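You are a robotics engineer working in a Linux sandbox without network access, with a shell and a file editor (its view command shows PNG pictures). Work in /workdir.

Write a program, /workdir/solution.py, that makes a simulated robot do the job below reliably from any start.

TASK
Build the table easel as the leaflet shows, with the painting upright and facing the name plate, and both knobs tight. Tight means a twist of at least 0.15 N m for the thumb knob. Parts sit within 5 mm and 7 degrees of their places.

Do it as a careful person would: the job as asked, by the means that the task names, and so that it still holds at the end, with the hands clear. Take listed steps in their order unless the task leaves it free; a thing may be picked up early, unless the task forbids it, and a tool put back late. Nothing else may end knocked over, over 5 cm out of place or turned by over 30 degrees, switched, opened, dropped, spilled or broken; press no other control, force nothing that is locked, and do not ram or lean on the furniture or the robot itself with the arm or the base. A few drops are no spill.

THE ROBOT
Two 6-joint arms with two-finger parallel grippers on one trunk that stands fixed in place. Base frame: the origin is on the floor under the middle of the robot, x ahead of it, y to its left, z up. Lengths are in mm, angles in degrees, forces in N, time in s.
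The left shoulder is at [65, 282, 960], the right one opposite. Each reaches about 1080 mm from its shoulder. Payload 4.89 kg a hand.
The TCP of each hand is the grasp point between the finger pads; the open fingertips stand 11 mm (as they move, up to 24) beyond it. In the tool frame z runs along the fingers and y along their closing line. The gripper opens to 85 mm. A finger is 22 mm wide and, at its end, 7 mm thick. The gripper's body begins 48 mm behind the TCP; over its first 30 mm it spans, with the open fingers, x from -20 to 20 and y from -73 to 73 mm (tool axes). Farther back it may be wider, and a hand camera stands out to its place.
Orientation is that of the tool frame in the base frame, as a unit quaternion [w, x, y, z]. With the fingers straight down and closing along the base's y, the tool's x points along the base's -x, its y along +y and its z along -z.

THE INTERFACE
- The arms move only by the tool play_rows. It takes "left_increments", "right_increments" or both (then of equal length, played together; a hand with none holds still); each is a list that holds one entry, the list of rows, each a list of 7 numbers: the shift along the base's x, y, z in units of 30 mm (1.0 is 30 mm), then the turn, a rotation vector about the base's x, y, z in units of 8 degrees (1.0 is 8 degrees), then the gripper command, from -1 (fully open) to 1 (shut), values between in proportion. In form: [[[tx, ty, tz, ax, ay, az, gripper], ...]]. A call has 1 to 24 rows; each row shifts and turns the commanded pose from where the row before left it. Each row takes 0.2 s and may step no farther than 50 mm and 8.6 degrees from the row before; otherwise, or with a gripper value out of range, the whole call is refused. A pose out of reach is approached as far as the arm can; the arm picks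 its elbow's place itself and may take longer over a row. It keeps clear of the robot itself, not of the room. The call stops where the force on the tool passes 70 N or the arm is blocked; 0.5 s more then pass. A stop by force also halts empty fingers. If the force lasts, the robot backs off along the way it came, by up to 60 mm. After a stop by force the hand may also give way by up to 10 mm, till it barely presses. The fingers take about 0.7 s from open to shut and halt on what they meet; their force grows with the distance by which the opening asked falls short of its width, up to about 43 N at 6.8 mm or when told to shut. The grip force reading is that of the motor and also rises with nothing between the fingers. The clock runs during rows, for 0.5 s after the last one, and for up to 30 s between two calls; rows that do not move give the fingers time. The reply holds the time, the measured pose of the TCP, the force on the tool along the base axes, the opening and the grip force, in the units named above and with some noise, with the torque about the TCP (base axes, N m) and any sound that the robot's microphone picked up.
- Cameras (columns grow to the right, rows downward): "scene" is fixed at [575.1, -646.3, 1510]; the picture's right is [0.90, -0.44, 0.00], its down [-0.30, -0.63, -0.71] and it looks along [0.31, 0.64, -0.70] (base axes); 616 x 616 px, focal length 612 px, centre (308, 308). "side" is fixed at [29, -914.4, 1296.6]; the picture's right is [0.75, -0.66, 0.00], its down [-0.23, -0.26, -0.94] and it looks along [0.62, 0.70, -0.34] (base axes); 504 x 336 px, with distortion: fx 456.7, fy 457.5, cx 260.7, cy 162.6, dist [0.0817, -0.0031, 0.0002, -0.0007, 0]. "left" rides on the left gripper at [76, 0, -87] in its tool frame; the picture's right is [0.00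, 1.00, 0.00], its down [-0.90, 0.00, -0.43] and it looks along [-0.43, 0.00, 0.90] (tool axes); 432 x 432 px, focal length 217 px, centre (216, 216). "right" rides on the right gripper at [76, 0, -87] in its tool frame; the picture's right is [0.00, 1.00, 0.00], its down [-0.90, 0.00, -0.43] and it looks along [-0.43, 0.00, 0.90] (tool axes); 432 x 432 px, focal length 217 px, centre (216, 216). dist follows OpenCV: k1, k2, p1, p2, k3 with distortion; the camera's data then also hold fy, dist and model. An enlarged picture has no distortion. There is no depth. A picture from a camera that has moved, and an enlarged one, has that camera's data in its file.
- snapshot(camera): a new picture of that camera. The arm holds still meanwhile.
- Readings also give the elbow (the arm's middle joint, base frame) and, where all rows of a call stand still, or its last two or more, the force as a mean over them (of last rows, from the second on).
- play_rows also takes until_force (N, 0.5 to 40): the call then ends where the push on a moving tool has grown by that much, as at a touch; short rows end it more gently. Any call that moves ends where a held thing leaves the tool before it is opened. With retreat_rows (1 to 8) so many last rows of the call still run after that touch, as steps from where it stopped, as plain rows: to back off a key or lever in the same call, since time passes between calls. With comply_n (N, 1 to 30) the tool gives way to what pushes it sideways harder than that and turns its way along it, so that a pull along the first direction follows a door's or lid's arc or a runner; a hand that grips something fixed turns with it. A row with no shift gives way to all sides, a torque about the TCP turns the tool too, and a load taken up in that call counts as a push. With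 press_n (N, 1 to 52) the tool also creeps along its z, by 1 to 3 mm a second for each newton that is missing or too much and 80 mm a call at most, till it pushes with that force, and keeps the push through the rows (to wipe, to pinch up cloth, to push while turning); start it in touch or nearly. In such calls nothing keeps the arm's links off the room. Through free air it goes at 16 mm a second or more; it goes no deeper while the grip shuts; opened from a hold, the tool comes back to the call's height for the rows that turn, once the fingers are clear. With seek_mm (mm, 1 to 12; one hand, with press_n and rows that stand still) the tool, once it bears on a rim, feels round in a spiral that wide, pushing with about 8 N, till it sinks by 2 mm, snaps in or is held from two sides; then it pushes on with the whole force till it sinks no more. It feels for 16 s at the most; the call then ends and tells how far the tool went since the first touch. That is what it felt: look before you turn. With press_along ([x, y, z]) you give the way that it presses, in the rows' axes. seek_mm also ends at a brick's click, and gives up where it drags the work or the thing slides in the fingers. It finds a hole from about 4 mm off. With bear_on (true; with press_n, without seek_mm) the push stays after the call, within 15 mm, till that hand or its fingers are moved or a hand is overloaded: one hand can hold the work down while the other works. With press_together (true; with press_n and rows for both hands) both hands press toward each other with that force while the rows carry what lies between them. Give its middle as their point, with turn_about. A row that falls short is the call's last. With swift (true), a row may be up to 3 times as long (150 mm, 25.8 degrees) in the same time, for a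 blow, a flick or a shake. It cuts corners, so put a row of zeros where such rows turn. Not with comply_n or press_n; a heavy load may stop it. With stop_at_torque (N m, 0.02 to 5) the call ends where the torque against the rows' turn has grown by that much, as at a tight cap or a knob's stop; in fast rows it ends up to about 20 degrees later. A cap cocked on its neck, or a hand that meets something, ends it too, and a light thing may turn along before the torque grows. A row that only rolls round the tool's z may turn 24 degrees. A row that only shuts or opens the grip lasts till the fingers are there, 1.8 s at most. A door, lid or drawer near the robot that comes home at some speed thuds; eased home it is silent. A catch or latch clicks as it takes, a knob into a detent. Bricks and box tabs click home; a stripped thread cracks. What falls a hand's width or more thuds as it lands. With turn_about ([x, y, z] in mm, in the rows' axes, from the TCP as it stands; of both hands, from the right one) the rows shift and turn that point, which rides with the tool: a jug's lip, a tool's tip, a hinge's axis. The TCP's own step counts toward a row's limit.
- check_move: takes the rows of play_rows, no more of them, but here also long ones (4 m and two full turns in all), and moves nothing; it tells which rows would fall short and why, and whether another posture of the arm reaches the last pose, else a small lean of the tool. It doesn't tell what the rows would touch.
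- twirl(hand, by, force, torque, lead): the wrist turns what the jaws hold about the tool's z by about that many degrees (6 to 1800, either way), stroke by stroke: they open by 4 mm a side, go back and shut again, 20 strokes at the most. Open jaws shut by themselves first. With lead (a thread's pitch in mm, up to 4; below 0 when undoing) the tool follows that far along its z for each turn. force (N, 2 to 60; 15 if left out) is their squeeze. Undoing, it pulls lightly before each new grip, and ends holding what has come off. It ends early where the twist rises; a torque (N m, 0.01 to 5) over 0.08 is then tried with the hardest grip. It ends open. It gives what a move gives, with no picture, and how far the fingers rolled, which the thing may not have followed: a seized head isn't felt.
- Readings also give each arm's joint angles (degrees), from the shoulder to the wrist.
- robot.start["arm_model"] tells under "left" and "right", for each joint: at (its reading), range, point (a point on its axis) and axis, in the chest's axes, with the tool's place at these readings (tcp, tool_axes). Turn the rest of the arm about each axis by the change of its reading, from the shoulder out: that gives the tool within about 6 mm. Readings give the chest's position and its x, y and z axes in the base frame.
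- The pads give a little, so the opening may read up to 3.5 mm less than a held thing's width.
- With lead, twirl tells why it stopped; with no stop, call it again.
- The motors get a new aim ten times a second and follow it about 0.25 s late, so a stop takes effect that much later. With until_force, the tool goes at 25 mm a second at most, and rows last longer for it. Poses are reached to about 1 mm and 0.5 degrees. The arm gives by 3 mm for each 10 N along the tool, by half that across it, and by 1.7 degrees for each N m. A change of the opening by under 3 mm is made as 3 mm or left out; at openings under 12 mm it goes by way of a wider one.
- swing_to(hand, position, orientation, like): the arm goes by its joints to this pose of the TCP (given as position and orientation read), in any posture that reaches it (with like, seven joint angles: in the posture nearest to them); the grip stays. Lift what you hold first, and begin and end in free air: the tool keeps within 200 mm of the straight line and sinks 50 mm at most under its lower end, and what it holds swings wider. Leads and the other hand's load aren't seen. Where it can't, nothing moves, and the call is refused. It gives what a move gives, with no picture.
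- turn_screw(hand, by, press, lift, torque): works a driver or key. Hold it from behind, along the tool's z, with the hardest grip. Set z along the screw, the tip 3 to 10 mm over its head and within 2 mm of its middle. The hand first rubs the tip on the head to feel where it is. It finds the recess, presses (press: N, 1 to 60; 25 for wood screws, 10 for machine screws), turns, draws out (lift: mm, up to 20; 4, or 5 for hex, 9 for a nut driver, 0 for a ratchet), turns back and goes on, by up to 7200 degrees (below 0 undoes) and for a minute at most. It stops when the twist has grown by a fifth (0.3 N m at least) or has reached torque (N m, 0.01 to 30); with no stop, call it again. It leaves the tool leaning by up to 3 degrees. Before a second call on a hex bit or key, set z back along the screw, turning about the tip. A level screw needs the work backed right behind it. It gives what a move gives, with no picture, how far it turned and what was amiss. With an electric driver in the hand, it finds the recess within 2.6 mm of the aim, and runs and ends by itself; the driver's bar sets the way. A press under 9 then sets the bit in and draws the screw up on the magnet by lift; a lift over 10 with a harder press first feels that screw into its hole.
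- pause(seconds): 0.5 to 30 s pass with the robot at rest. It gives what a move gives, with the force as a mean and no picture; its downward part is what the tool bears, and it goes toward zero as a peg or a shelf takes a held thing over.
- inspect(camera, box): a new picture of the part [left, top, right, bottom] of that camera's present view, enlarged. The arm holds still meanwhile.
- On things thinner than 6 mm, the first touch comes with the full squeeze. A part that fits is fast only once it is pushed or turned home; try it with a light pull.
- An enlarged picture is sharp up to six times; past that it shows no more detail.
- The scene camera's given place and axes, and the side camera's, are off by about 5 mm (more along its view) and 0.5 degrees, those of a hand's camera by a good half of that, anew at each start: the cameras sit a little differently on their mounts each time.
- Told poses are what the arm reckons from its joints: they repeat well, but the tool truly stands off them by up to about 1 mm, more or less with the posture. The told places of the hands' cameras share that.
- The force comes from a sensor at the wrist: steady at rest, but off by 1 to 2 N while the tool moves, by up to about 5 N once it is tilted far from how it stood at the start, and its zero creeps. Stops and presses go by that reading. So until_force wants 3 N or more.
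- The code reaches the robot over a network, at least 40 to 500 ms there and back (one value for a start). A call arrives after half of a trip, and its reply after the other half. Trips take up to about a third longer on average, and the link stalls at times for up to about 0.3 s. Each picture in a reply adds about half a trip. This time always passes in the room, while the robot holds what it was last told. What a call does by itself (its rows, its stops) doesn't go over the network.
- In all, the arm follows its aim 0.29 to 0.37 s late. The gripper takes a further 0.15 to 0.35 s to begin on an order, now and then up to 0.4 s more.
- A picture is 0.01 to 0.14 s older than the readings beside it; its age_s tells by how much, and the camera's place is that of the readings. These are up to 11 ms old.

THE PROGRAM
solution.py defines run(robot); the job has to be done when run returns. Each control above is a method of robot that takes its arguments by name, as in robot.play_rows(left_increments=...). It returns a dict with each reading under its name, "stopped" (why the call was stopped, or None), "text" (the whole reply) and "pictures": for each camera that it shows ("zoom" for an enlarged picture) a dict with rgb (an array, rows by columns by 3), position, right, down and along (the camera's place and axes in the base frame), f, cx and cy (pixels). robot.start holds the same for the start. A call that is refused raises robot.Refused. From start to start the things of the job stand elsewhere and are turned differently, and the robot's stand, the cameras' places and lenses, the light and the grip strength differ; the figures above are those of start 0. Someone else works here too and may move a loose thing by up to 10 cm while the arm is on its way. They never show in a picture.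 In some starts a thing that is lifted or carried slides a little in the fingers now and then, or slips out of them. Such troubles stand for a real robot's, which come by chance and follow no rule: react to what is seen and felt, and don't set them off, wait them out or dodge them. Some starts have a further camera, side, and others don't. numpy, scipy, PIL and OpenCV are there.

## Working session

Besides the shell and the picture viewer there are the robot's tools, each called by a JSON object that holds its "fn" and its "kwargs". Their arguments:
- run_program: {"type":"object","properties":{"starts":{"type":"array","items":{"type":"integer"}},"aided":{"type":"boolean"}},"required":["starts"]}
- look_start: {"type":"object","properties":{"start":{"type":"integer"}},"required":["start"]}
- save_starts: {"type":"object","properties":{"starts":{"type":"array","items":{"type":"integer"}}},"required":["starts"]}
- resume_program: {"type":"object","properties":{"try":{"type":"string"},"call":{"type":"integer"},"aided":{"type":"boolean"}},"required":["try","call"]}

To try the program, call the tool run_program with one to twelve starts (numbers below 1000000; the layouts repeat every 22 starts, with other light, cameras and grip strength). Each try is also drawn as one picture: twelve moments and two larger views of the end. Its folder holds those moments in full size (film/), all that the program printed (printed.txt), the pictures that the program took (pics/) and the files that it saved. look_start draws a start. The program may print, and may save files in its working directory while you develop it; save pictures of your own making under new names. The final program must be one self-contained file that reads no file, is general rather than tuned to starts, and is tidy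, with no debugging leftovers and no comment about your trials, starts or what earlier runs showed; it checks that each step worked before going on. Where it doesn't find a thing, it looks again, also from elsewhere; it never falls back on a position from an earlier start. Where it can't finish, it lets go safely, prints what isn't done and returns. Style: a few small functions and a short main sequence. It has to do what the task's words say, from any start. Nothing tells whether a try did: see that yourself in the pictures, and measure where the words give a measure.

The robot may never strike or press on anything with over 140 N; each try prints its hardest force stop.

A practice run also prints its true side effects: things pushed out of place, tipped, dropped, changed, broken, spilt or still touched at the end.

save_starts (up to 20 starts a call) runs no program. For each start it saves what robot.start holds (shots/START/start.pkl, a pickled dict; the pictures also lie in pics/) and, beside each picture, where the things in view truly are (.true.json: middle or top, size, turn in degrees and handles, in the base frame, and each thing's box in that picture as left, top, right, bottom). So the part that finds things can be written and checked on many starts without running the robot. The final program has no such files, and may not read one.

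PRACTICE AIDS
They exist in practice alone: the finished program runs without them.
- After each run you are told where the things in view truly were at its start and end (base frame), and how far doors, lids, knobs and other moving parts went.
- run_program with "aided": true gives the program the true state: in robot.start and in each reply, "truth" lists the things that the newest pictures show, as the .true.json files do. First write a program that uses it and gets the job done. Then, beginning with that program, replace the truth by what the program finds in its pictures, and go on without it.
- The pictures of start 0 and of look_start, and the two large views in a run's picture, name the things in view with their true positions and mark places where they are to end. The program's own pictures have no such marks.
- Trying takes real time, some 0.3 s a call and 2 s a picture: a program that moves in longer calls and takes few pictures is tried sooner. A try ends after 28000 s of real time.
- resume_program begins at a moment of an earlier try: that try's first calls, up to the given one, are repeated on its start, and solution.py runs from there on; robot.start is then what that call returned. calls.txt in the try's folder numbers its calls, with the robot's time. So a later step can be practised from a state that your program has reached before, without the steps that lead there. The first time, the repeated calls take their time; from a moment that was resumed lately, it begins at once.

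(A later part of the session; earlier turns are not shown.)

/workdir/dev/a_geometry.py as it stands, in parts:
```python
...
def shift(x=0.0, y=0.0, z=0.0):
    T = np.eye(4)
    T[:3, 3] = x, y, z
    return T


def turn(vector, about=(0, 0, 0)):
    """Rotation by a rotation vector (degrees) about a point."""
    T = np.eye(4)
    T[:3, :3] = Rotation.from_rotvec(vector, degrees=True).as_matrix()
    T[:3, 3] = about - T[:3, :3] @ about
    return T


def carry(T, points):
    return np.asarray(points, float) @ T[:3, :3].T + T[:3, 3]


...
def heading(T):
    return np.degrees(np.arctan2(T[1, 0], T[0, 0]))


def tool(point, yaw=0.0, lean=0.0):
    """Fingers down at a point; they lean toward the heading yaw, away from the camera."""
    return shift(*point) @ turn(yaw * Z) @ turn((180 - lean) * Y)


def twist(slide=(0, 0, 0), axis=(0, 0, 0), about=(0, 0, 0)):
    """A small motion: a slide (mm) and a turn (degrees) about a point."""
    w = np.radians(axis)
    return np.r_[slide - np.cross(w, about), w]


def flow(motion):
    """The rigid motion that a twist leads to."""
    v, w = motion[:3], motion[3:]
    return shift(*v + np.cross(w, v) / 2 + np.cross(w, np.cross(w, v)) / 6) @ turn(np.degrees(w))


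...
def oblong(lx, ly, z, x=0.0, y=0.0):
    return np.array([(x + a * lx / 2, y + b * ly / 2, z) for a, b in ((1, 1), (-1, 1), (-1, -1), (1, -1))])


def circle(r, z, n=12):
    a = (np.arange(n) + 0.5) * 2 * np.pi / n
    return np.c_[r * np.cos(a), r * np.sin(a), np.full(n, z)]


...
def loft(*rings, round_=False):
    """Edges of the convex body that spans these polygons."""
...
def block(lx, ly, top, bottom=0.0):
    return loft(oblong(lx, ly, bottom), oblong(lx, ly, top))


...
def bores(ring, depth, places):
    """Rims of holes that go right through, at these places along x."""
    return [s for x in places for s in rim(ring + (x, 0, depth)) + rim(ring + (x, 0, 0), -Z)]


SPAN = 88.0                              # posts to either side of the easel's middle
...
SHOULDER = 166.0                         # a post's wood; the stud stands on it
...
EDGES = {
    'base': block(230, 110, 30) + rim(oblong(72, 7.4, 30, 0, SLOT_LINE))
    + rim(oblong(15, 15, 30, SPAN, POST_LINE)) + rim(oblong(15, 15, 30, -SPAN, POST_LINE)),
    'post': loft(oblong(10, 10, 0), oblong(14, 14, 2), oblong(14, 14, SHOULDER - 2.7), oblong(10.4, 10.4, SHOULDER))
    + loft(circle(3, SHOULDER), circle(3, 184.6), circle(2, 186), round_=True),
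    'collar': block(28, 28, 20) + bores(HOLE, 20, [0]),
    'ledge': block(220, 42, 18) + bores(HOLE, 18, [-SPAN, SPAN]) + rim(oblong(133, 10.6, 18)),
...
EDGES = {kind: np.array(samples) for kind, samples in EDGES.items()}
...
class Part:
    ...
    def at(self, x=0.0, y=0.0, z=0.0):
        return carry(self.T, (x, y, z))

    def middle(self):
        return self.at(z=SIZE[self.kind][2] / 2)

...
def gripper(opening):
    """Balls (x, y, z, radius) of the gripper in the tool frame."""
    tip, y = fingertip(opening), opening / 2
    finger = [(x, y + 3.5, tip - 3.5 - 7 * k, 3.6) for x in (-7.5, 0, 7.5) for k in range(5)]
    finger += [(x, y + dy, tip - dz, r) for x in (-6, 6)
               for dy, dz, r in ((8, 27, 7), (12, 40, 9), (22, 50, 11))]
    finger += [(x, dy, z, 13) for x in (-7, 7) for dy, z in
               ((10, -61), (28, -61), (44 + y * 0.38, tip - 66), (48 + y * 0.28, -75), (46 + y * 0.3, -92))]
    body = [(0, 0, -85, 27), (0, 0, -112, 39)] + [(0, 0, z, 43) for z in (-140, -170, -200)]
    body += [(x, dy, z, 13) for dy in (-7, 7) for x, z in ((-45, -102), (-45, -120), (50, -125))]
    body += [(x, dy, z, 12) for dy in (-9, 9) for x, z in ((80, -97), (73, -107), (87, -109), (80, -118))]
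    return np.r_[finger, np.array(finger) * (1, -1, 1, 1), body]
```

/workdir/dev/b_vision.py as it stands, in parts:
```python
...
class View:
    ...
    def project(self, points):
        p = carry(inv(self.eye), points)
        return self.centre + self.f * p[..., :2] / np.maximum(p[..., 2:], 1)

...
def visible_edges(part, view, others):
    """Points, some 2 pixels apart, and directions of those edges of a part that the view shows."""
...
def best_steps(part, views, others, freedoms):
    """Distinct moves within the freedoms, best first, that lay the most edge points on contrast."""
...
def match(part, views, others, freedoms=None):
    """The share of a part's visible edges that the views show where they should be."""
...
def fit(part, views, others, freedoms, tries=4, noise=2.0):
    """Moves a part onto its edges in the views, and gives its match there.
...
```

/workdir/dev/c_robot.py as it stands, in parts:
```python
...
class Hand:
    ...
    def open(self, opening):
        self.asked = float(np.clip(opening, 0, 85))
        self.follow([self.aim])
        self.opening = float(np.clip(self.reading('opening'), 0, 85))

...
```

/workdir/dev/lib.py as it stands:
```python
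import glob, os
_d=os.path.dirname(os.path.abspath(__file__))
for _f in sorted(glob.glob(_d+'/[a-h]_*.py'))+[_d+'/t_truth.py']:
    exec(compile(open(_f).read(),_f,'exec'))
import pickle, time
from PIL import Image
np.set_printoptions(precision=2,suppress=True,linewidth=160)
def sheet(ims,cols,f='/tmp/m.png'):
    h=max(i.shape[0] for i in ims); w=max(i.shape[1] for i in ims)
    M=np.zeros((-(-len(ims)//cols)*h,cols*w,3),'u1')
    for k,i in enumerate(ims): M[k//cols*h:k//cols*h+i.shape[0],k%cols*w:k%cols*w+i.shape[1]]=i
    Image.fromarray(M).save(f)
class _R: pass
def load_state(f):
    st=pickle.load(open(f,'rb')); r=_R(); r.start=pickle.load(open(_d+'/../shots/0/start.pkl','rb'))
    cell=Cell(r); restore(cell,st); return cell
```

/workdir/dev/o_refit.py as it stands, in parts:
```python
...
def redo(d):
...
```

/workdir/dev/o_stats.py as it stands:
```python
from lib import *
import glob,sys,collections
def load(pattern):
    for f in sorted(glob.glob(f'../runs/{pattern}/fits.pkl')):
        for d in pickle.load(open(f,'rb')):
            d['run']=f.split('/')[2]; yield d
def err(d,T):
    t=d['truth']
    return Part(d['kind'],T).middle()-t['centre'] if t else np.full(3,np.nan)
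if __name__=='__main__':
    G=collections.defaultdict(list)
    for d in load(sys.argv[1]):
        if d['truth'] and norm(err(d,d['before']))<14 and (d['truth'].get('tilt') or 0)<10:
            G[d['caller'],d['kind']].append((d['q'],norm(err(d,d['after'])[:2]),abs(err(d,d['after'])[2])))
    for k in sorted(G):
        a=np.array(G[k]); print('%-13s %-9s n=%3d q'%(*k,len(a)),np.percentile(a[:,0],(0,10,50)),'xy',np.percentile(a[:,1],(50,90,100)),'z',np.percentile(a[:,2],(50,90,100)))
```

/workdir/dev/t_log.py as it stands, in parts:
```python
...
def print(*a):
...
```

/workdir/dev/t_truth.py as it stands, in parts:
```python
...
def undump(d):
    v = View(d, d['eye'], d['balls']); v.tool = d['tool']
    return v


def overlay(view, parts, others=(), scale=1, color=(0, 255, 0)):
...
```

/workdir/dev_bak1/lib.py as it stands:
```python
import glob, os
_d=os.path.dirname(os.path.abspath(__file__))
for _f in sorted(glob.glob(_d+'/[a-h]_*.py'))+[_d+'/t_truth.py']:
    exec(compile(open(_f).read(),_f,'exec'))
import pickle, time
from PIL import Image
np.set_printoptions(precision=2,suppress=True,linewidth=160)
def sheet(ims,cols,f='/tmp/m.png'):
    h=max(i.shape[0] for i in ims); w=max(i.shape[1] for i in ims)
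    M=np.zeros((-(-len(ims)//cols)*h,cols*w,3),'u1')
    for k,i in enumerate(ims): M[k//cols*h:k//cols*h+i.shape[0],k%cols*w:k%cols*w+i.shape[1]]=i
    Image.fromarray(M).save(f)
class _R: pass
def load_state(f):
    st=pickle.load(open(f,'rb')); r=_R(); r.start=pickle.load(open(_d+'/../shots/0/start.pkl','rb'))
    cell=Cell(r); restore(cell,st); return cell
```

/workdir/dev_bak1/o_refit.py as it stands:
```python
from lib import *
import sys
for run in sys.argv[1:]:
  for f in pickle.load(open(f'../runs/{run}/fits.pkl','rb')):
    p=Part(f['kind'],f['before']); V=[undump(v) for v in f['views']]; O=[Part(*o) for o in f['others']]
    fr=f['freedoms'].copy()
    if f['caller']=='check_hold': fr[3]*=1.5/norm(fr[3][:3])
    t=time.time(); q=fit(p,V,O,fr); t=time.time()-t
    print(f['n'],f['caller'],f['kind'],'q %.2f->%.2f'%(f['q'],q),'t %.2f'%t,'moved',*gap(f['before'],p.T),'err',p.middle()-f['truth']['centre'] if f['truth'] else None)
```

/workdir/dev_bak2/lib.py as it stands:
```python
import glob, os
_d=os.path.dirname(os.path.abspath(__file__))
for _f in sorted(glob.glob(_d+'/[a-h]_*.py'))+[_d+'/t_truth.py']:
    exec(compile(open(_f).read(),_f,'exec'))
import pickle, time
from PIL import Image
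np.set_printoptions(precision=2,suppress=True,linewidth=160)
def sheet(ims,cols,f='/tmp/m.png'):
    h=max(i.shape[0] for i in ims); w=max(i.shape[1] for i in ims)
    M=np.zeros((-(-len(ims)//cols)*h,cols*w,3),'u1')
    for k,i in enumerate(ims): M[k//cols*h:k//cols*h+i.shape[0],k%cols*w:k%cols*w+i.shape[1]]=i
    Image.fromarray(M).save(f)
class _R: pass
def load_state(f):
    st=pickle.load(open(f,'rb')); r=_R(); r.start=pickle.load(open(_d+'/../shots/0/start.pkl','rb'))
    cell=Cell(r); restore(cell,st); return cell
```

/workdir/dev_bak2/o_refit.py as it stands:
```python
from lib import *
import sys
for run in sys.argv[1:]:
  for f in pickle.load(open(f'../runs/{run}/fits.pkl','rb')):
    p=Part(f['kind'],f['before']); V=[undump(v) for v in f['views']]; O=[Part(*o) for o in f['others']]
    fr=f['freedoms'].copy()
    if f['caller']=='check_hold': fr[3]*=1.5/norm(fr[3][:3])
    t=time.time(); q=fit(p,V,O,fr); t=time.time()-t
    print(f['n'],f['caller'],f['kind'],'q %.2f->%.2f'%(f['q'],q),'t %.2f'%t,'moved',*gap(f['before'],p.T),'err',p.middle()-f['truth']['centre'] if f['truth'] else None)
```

View /tmp/m.png

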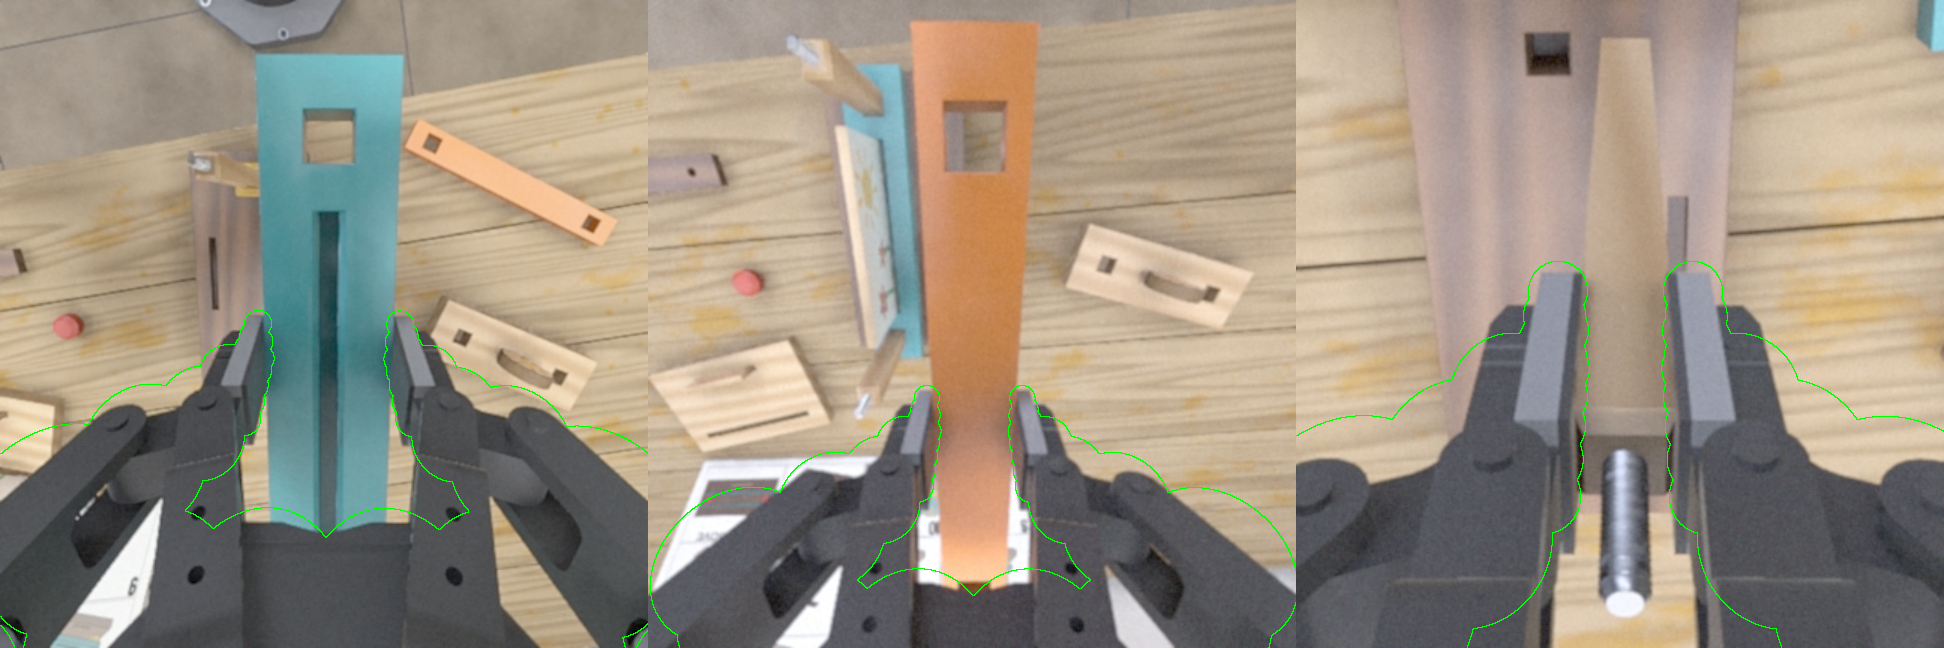

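```bash
cd /workdir/dev; python - <<'E'
s=open('a_geometry.py').read()
s=s.replace('''    body = [(0, 0, -85, 27)''','''    finger += [(x, y + 10 + k * (6 - y), tip - 42 - k * (14 + tip), 9) for x in (-10, 10) for k in (0, 0.3, 0.6)]
    body = [(0, 0, -85, 27)''')
open('a_geometry.py','w').write(s)
E
cat > o_dbg.py <<'E'
from o_refit import *
for run,n in (('016_start9',12),('016_start7',31)):
    d=[d for d in load(run) if d['n']==n][0]
    views=[undump(v) for v in d['views']]; others=[Part(*o) for o in d['others']]; view=views[0]
    y, pads = view.tool[:3, 1], carry(view.tool, (0, 0, 12)); x=np.cross(y,Z)
    fr=np.array([twist(5*x),twist(14*Z),twist(axis=8*y,about=pads)])
    part=Part(d['kind'],d['before']); print(err(d,part.T))
    for m in islice(best_steps(part,views,others,fr),8):
        g=Part(d['kind'],flow(m@fr)@part.T); e0=err(d,g.T); q=fit(g,views,others,fr*0.15,1); print(m,e0,'->',err(d,g.T),round(q,2),round(match(g,views,others,fr),2))
    g=Part(d['kind'],shift(*-err(d,part.T))@part.T); q=fit(g,views,others,fr*0.15,1); print('true',err(d,g.T),q,match(g,views,others,fr))
E
python o_dbg.py
cat > o_shape.py <<'E'
from o_refit import *
import lib
D=[d for d in load('016_*') if d['kind']=='collar' and d['truth'] and norm(err(d,d['before']))<10]
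D=[d for d in D if d['caller']=='check_hold'][::2]+[d for d in D if d['caller']=='locate'][::4]
for s,h in ((0,0),(.2,0),(.35,0),(.5,0),(.35,.3),(.35,.6),(.35,-.3),(.2,.3)):
    EDGES['collar']=np.array(loft(oblong(28-2*s,28-2*s,s),oblong(28-2*s,28-2*s,20-s))+bores(oblong(15.4+h,15.4+h,0),20,[0]))
    R=[]
    for d in D:
        q,part,views,others=redo(d); e=err(d,part.T); ray=part.middle()-views[0].eye[:3,3]
        R.append((q,e@ray/norm(ray),norm(e),d['caller']=='locate'))
    R=np.array(R); print(s,h,R[R[:,3]==0].mean(0),R[R[:,3]==1].mean(0))
E
python o_shape.py
```

```text
[ 0.06 -0.56  6.51]
[ 0.75 -0.04  0.38] [ 0.48 -1.28  5.9 ] -> [ 0.23 -0.87  6.15] 0.73 0.71
[ 0.   -0.17  0.15] [-0.54  0.46  4.19] -> [-0.64  0.63  5.83] 0.7 0.68
[-0.25  0.33  0.23] [-1.41  1.95 11.22] -> [-1.32  1.79 10.68] 0.71 0.69
[ 0.5  -0.17  0.31] [ 0.12 -0.67  4.17] -> [ 0.05 -0.56  4.84] 0.71 0.68
[-0.75  0.21  0.08] [-2.12  3.16  9.45] -> [-1.83  2.66  8.72] 0.63 0.61
[ 0.   -0.42  0.08] [-0.25 -0.04  0.68] -> [-0.34  0.12  0.55] 0.88 0.86
[1.   0.   0.46] [ 0.82 -1.87  6.46] -> [ 0.74 -1.74  5.65] 0.73 0.71
[ 1.   -0.46  0.31] [ 1.34 -2.76  0.04] -> [ 0.98 -2.14  0.96] 0.74 0.72
true [-0.24  0.41  0.73] 0.8308339098952882 0.810845131803839
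[-1.44 -1.17  6.35]
[-0.25 -0.15 -0.17] [-1.26 -1.62  4.2 ] -> [-1.1  -2.    4.24] 0.92 0.92
[ 0.   -0.38 -0.08] [-1.59 -0.79  0.97] -> [-1.27 -1.58  1.13] 0.78 0.77
[-1.   -0.62 -0.67] [-0.84 -2.67 -2.33] -> [-0.77 -2.83 -1.81] 0.76 0.77
[-0.5  -0.23 -0.33] [-1.09 -2.04  3.11] -> [-0.94 -2.42  3.8 ] 0.67 0.7
[-0.25 -0.46 -0.25] [-1.43 -1.19 -0.1 ] -> [-1.26 -1.62  0.44] 0.7 0.73
[-0.88  0.38 -0.33] [-0.32 -3.97 11.68] -> [-0.87 -2.59 10.01] 0.76 0.76
[-0.5  -0.15 -0.25] [-0.94 -2.42  4.18] -> [-1.05 -2.14  4.49] 0.97 0.97
[-1.   -0.31 -0.58] [-0.61 -3.23  1.97] -> [-0.48 -3.56  2.77] 0.63 0.65
true [ 0.08 -0.2   0.25] 0.654737801591395 0.6414590488063325
0 0 [0.73 1.79 1.97 0.  ] [ 0.81 -0.35  1.07  1.  ]
0.2 0 [0.74 0.04 1.13 0.  ] [ 0.87 -1.07  1.4   1.  ]
0.35 0 [ 0.76 -0.71  1.3   0.  ] [ 0.89 -0.97  1.4   1.  ]
0.5 0 [ 0.76 -0.7   1.31  0.  ] [ 0.89 -0.96  1.4   1.  ]
0.35 0.3 [0.76 1.38 2.24 0.  ] [ 0.68 -0.79  1.25  1.  ]
0.35 0.6 [0.76 3.35 4.15 0.  ] [ 0.6  -0.7   1.84  1.  ]
0.35 -0.3 [ 0.76 -1.97  2.96  0.  ] [ 0.92 -1.16  1.54  1.  ]
0.2 0.3 [0.72 0.03 1.15 0.  ] [ 0.85 -1.03  1.37  1.  ]
```

```bash
cd /workdir/dev; python - <<'E'
s=open('a_geometry.py').read()
s=s.replace("'collar': block(28, 28, 20) +","'collar': block(27.5, 27.5, 19.75, 0.25) +")
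open('a_geometry.py','w').write(s)
E
cat > o_dbg.py <<'E'
from o_refit import *
N=collections.Counter(); U=collections.defaultdict(list)
for d in load('016_*'):
    if d['caller']=='check_hold' and d['truth'] and norm(err(d,d['before']))<30:
        T=d['views'][0]['tool']; y=T[:3,1]; x=np.cross(y,Z); e=-err(d,d['before']); N[d['run']]+=1
        if norm(e)>3 or d['truth']['tilt']>1: print(d['run'][4:],d['n'],d['kind'],'x %.1f y %.1f z %.1f'%(e@x,e@y,e[2]),'tilt',d['truth']['tilt'])
        else: U[d['kind']].append((e@x,e@y,e[2]))
for k,v in U.items(): print(k,np.mean(v,0),np.std(v,0))
E
python o_dbg.py
```

```text
start10 3 ledge x 3.5 y -0.9 z 0.5 tilt 0
start10 8 post x -2.6 y -0.8 z 0.8 tilt 2
start10 12 post x -4.1 y -0.3 z 1.7 tilt 1
start10 56 plate x -3.0 y -0.9 z 0.9 tilt 1
start5 3 ledge x 1.1 y 0.2 z -0.9 tilt 2
start5 51 knob x 0.5 y -1.4 z 1.1 tilt 2
start6 8 post x -0.4 y -0.1 z -9.2 tilt 0
start6 10 post x -0.6 y -0.1 z -6.3 tilt 0
start6 12 post x 0.4 y 0.5 z -3.8 tilt 1
start6 37 painting x -1.6 y -0.9 z -3.2 tilt 5
start6 39 painting x -1.6 y -1.9 z -4.1 tilt 6
start6 52 rail x 0.5 y -1.4 z 0.9 tilt 7
start6 55 rail x 0.6 y -1.2 z -3.9 tilt 0
start6 66 knob x 1.3 y 0.4 z -0.6 tilt 28
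start66 27 ledge x 3.8 y -0.2 z -0.5 tilt 0
start66 59 plate x 2.8 y 0.7 z 1.5 tilt 0
start69 6 post x -0.9 y 0.2 z -3.6 tilt 1
start69 25 ledge x 0.4 y 1.1 z -3.4 tilt 3
start69 39 rail x 1.7 y -0.2 z -4.2 tilt 1
start69 43 knob x 2.2 y -0.4 z -0.0 tilt 2
start7 18 collar x 0.7 y -0.2 z -3.1 tilt 2
start7 31 painting x 0.6 y -1.8 z -6.4 tilt 1
start7 33 painting x 3.5 y -1.7 z -4.1 tilt 5
start7 41 bar x -0.1 y 0.0 z -0.4 tilt 5
start7 53 knob x 0.6 y 0.5 z 2.0 tilt 5
start7 59 knob x -0.1 y -0.0 z 0.3 tilt 19
start9 12 post x -0.5 y 0.2 z -6.5 tilt 0
start9 14 post x -0.0 y 0.1 z -4.1 tilt 1
start9 16 post x 0.8 y 1.2 z -3.1 tilt 1
start9 31 ledge x -0.9 y -0.1 z -3.5 tilt 2
start9 49 bar x 0.3 y 0.6 z 0.7 tilt 7
collar [ 1.15 -0.19 -0.01] [0.97 0.53 0.69]
ledge [ 0.38 -0.   -0.29] [1.32 0.78 0.49]
painting [ 0.65 -0.52 -0.2 ] [1.2  0.52 0.7 ]
bar [ 0.62  0.11 -0.94] [0.79 0.46 1.06]
rail [-0.22 -0.47 -0.12] [1.49 0.48 0.67]
knob [-0.09 -0.28 -0.15] [1.11 0.62 0.89]
crest [ 0.28 -0.11  0.52] [1.04 0.62 0.44]
post [-0.41  0.08 -0.23] [0.86 0.41 0.9 ]
plate [ 0.46 -0.16  0.35] [0.58 1.76 0.99]
```

```bash
cd /workdir/dev; cat > o_stud.py <<'E'
from o_stats import *
ims=[]; R=[]
L=list(load('016_*'))
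for k,d in enumerate(L):
    if d['caller']=='sight_bearer' and d['kind']=='post' and any(k=='rail' and T[2,3]>900 for k,T in d['others']) and norm(err(d,d['before']))<12 and d['run']!='016_start6x':
        views=[undump(v) for v in d['views']]; others=[Part(*o) for o in d['others']]; post=Part('post',d['before'])
        rail=[o for o in others if o.kind=='rail'][0]; rest=[o for o in others if o is not rail]+[post]
        hole=lambda:min((rail.at(x) for x in (SPAN,-SPAN)),key=lambda p:norm(p-post.at(z=166)))
        h=hole(); fr=[twist(6*X),twist(6*Y),twist(axis=2*Z,about=h),twist(0.7*Z)]
        qr=fit(rail,views,rest,fr); h=hole()
        post.T=shift(*h[:2],h[2]-SHOULDER)@turn(heading(post.T)*Z)
        q=fit(post,views,others,[twist(1.2*X),twist(1.2*Y),twist(0.3*Z)])
        R.append((qr,q,norm(post.at(z=166)[:2]-h[:2]),post.at()[2]-746))
        print(d['run'][4:],d['n'],np.array(R[-1]),'vs old',(post.at(z=180)-carry(d['after'],(0,0,180)))[:2],round(d['q'],2))
        im=overlay(views[0],[post],others,2); 
        for u,v in (views[0].project(visible_edges(rail,views[0],rest)[0])+.5)*2-.5: cv2.circle(im,(int(u),int(v)),1,(255,0,0),-1)
        c=((views[0].project(post.at(z=182)[None])[0])*2).astype(int); im=np.pad(im,((120,120),(120,120),(0,0)))[c[1]:c[1]+240,c[0]:c[0]+240]; ims.append(im)
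sheet(ims[:32],8)
E
python o_stud.py | head -32
```

```text
start10 37 [ 1.    0.    0.   41.84] vs old [ -4.24 -45.22] 0.81
start10 38 [ 0.79  0.    0.   81.49] vs old [ 32.78 -71.62] 0.84
start10 42 [ 0.87  0.75  0.97 -0.25] vs old [0.19 0.01] 0.77
start10 46 [ 0.75  0.81  0.77 -0.46] vs old [3.78 1.47] 0.28
start10 47 [ 0.74  0.84  1.02 -0.43] vs old [ 0.18 -0.11] 0.83
start11 41 [ 0.85  0.    0.   81.39] vs old [-21.11  65.32] 0.81
start11 42 [ 0.89  0.    0.   41.93] vs old [-34.57  28.05] 0.64
start11 46 [0.7  0.84 0.76 0.02] vs old [0.01 0.04] 0.77
start11 50 [ 0.85  0.77  1.23 -0.56] vs old [0.31 0.17] 0.83
start17 37 [ 1.    0.    0.   41.26] vs old [ 34.44 -28.92] 0.81
start17 38 [ 0.    0.    0.   81.36] vs old [ 78.27 -13.27] 0.82
start17 42 [ 0.84  0.74  1.47 -0.07] vs old [0.04 0.06] 0.71
start17 49 [0.72 0.78 0.98 2.06] vs old [2.82 1.59] 0.36
start17 50 [ 0.89  0.53  0.69 -0.61] vs old [3.69 1.9 ] 0.5
start5 39 [ 0.8   0.    0.   42.57] vs old [ -4.79 -93.85] 0.84
start5 40 [ 1.    0.    0.   41.55] vs old [-41.98 -22.48] 0.75
start5 44 [0.76 0.9  0.5  0.06] vs old [-0.03 -0.02] 0.85
start5 50 [0.85 0.84 1.05 0.39] vs old [-0.16  0.09] 0.75
start6 47 [ 1.    0.    0.   42.36] vs old [-44.26  -5.55] 0.71
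start6 48 [ 0.82  0.    0.   80.97] vs old [-74.19  30.44] 0.82
start6 50 [ 0.    0.    0.   42.45] vs old [43.25  6.99] 0.77
start6 51 [ 0.    0.    0.   81.59] vs old [60.29 49.7 ] 0.83
start6 53 [ 1.    0.    0.   81.42] vs old [42.29  5.51] 0.88
start6 54 [ 0.94  0.    0.   41.97] vs old [32.64 83.99] 0.84
start6 58 [ 0.86  0.82  1.08 -0.2 ] vs old [0.04 0.16] 0.81
start6 62 [ 0.75  0.79  0.67 -0.16] vs old [-1.65  3.84] 0.51
start66 39 [ 0.95  0.    0.   41.38] vs old [-39.09 -23.34] 0.6
start66 40 [ 0.88  0.    0.   81.95] vs old [-37.53 -70.1 ] 0.9
start66 44 [ 0.69  0.78  0.79 -0.12] vs old [ 0.05 -0.06] 0.78
start66 50 [ 0.84  0.83  1.61 -0.41] vs old [ 0.07 -0.22] 0.84
start69 37 [ 1.    0.    0.   42.71] vs old [-46.33  -7.39] 0.78
start69 38 [ 0.35  0.    0.   82.33] vs old [-77.02  25.97] 0.55
```

View /tmp/m.png

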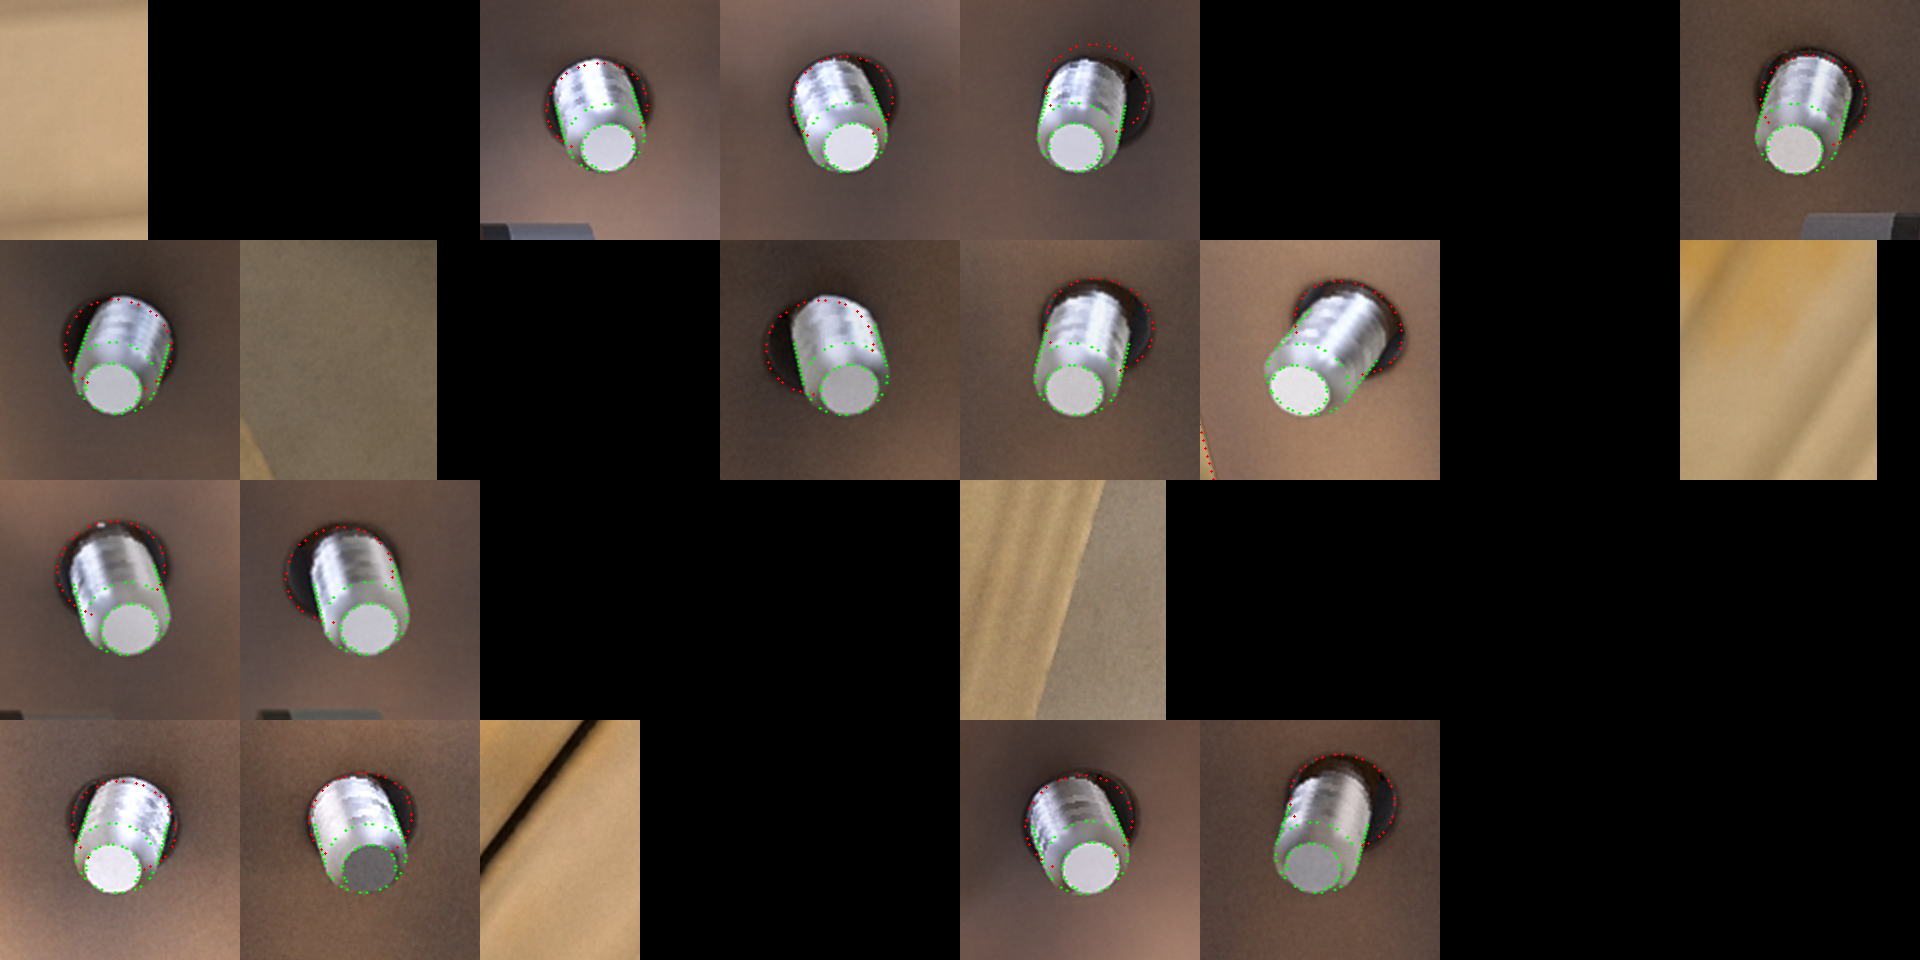

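```bash
cd /workdir/dev; ls -la; cat build.sh; wc -l *.py
```

```text
total 204
drwxr-xr-x  2 agent agent  4096 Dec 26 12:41 .
drwxr-xr-x 10 agent agent  4096 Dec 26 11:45 ..
-rw-r--r--  1 agent agent 12262 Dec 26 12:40 a_geometry.py
-rw-r--r--  1 agent agent  8581 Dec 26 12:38 b_vision.py
-rwxr-xr-x  1 agent agent   127 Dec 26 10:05 build.sh
-rw-r--r--  1 agent agent  8668 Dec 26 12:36 c_robot.py
-rw-r--r--  1 agent agent 10854 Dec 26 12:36 d_plan.py
-rw-r--r--  1 agent agent  7101 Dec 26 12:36 e_find.py
-rw-r--r--  1 agent agent 12319 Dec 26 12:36 f_job.py
-rw-r--r--  1 agent agent  1529 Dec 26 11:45 g_main.py
-rw-r--r--  1 agent agent   742 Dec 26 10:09 lib.py
-rw-r--r--  1 agent agent  1418 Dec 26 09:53 o_calib.py
-rw-r--r--  1 agent agent   536 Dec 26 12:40 o_dbg.py
-rw-r--r--  1 agent agent  4867 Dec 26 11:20 o_fing.py
-rw-r--r--  1 agent agent  1511 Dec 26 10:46 o_knob.py
-rw-r--r--  1 agent agent  1110 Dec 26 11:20 o_lens.py
-rw-r--r--  1 agent agent   687 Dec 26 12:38 o_occ.py
-rw-r--r--  1 agent agent  2133 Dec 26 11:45 o_plan.py
-rw-r--r--  1 agent agent  1894 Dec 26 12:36 o_refit.py
-rw-r--r--  1 agent agent   925 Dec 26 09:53 o_resid.py
-rw-r--r--  1 agent agent  1090 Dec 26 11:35 o_s.py
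-rw-r--r--  1 agent agent   687 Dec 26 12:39 o_shape.py
-rw-r--r--  1 agent agent  1118 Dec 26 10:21 o_shape2.py
-rw-r--r--  1 agent agent   766 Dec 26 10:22 o_shape3.py
-rw-r--r--  1 agent agent   353 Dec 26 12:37 o_show.py
-rw-r--r--  1 agent agent   819 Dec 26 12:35 o_stats.py
-rw-r--r--  1 agent agent  1394 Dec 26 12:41 o_stud.py
-rw-r--r--  1 agent agent   407 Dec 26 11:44 o_tab.py
-rw-r--r--  1 agent agent   731 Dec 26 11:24 t_collect.py
-rw-r--r--  1 agent agent   362 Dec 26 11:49 t_job.py
-rw-r--r--  1 agent agent  5396 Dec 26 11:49 t_log.py
-rw-r--r--  1 agent agent   483 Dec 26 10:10 t_resume.py
-rw-r--r--  1 agent agent  2090 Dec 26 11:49 t_truth.py
-rw-r--r--  1 agent agent   148 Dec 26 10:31 t_x.py
-rw-r--r--  1 agent agent   914 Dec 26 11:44 tables.pkl
-rw-r--r--  1 agent agent  1836 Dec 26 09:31 util.py
-rw-r--r--  1 agent agent  2295 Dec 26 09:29 x0.py
#!/bin/bash
cd /workdir/dev; cat [a-h]_*.py "$@" > ../solution.py; python -m py_compile ../solution.py && wc -l ../solution.py
  269 a_geometry.py
  162 b_vision.py
  182 c_robot.py
  202 d_plan.py
  126 e_find.py
  289 f_job.py
   43 g_main.py
   16 lib.py
   28 o_calib.py
    8 o_dbg.py
   80 o_fing.py
   31 o_knob.py
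   18 o_lens.py
   10 o_occ.py
   36 o_plan.py
   26 o_refit.py
   21 o_resid.py
   19 o_s.py
   11 o_shape.py
   19 o_shape2.py
   17 o_shape3.py
    8 o_show.py
   16 o_stats.py
   18 o_stud.py
    8 o_tab.py
   18 t_collect.py
   20 t_job.py
  134 t_log.py
   16 t_resume.py
   47 t_truth.py
    6 t_x.py
   35 util.py
   44 x0.py
 1983 total
```

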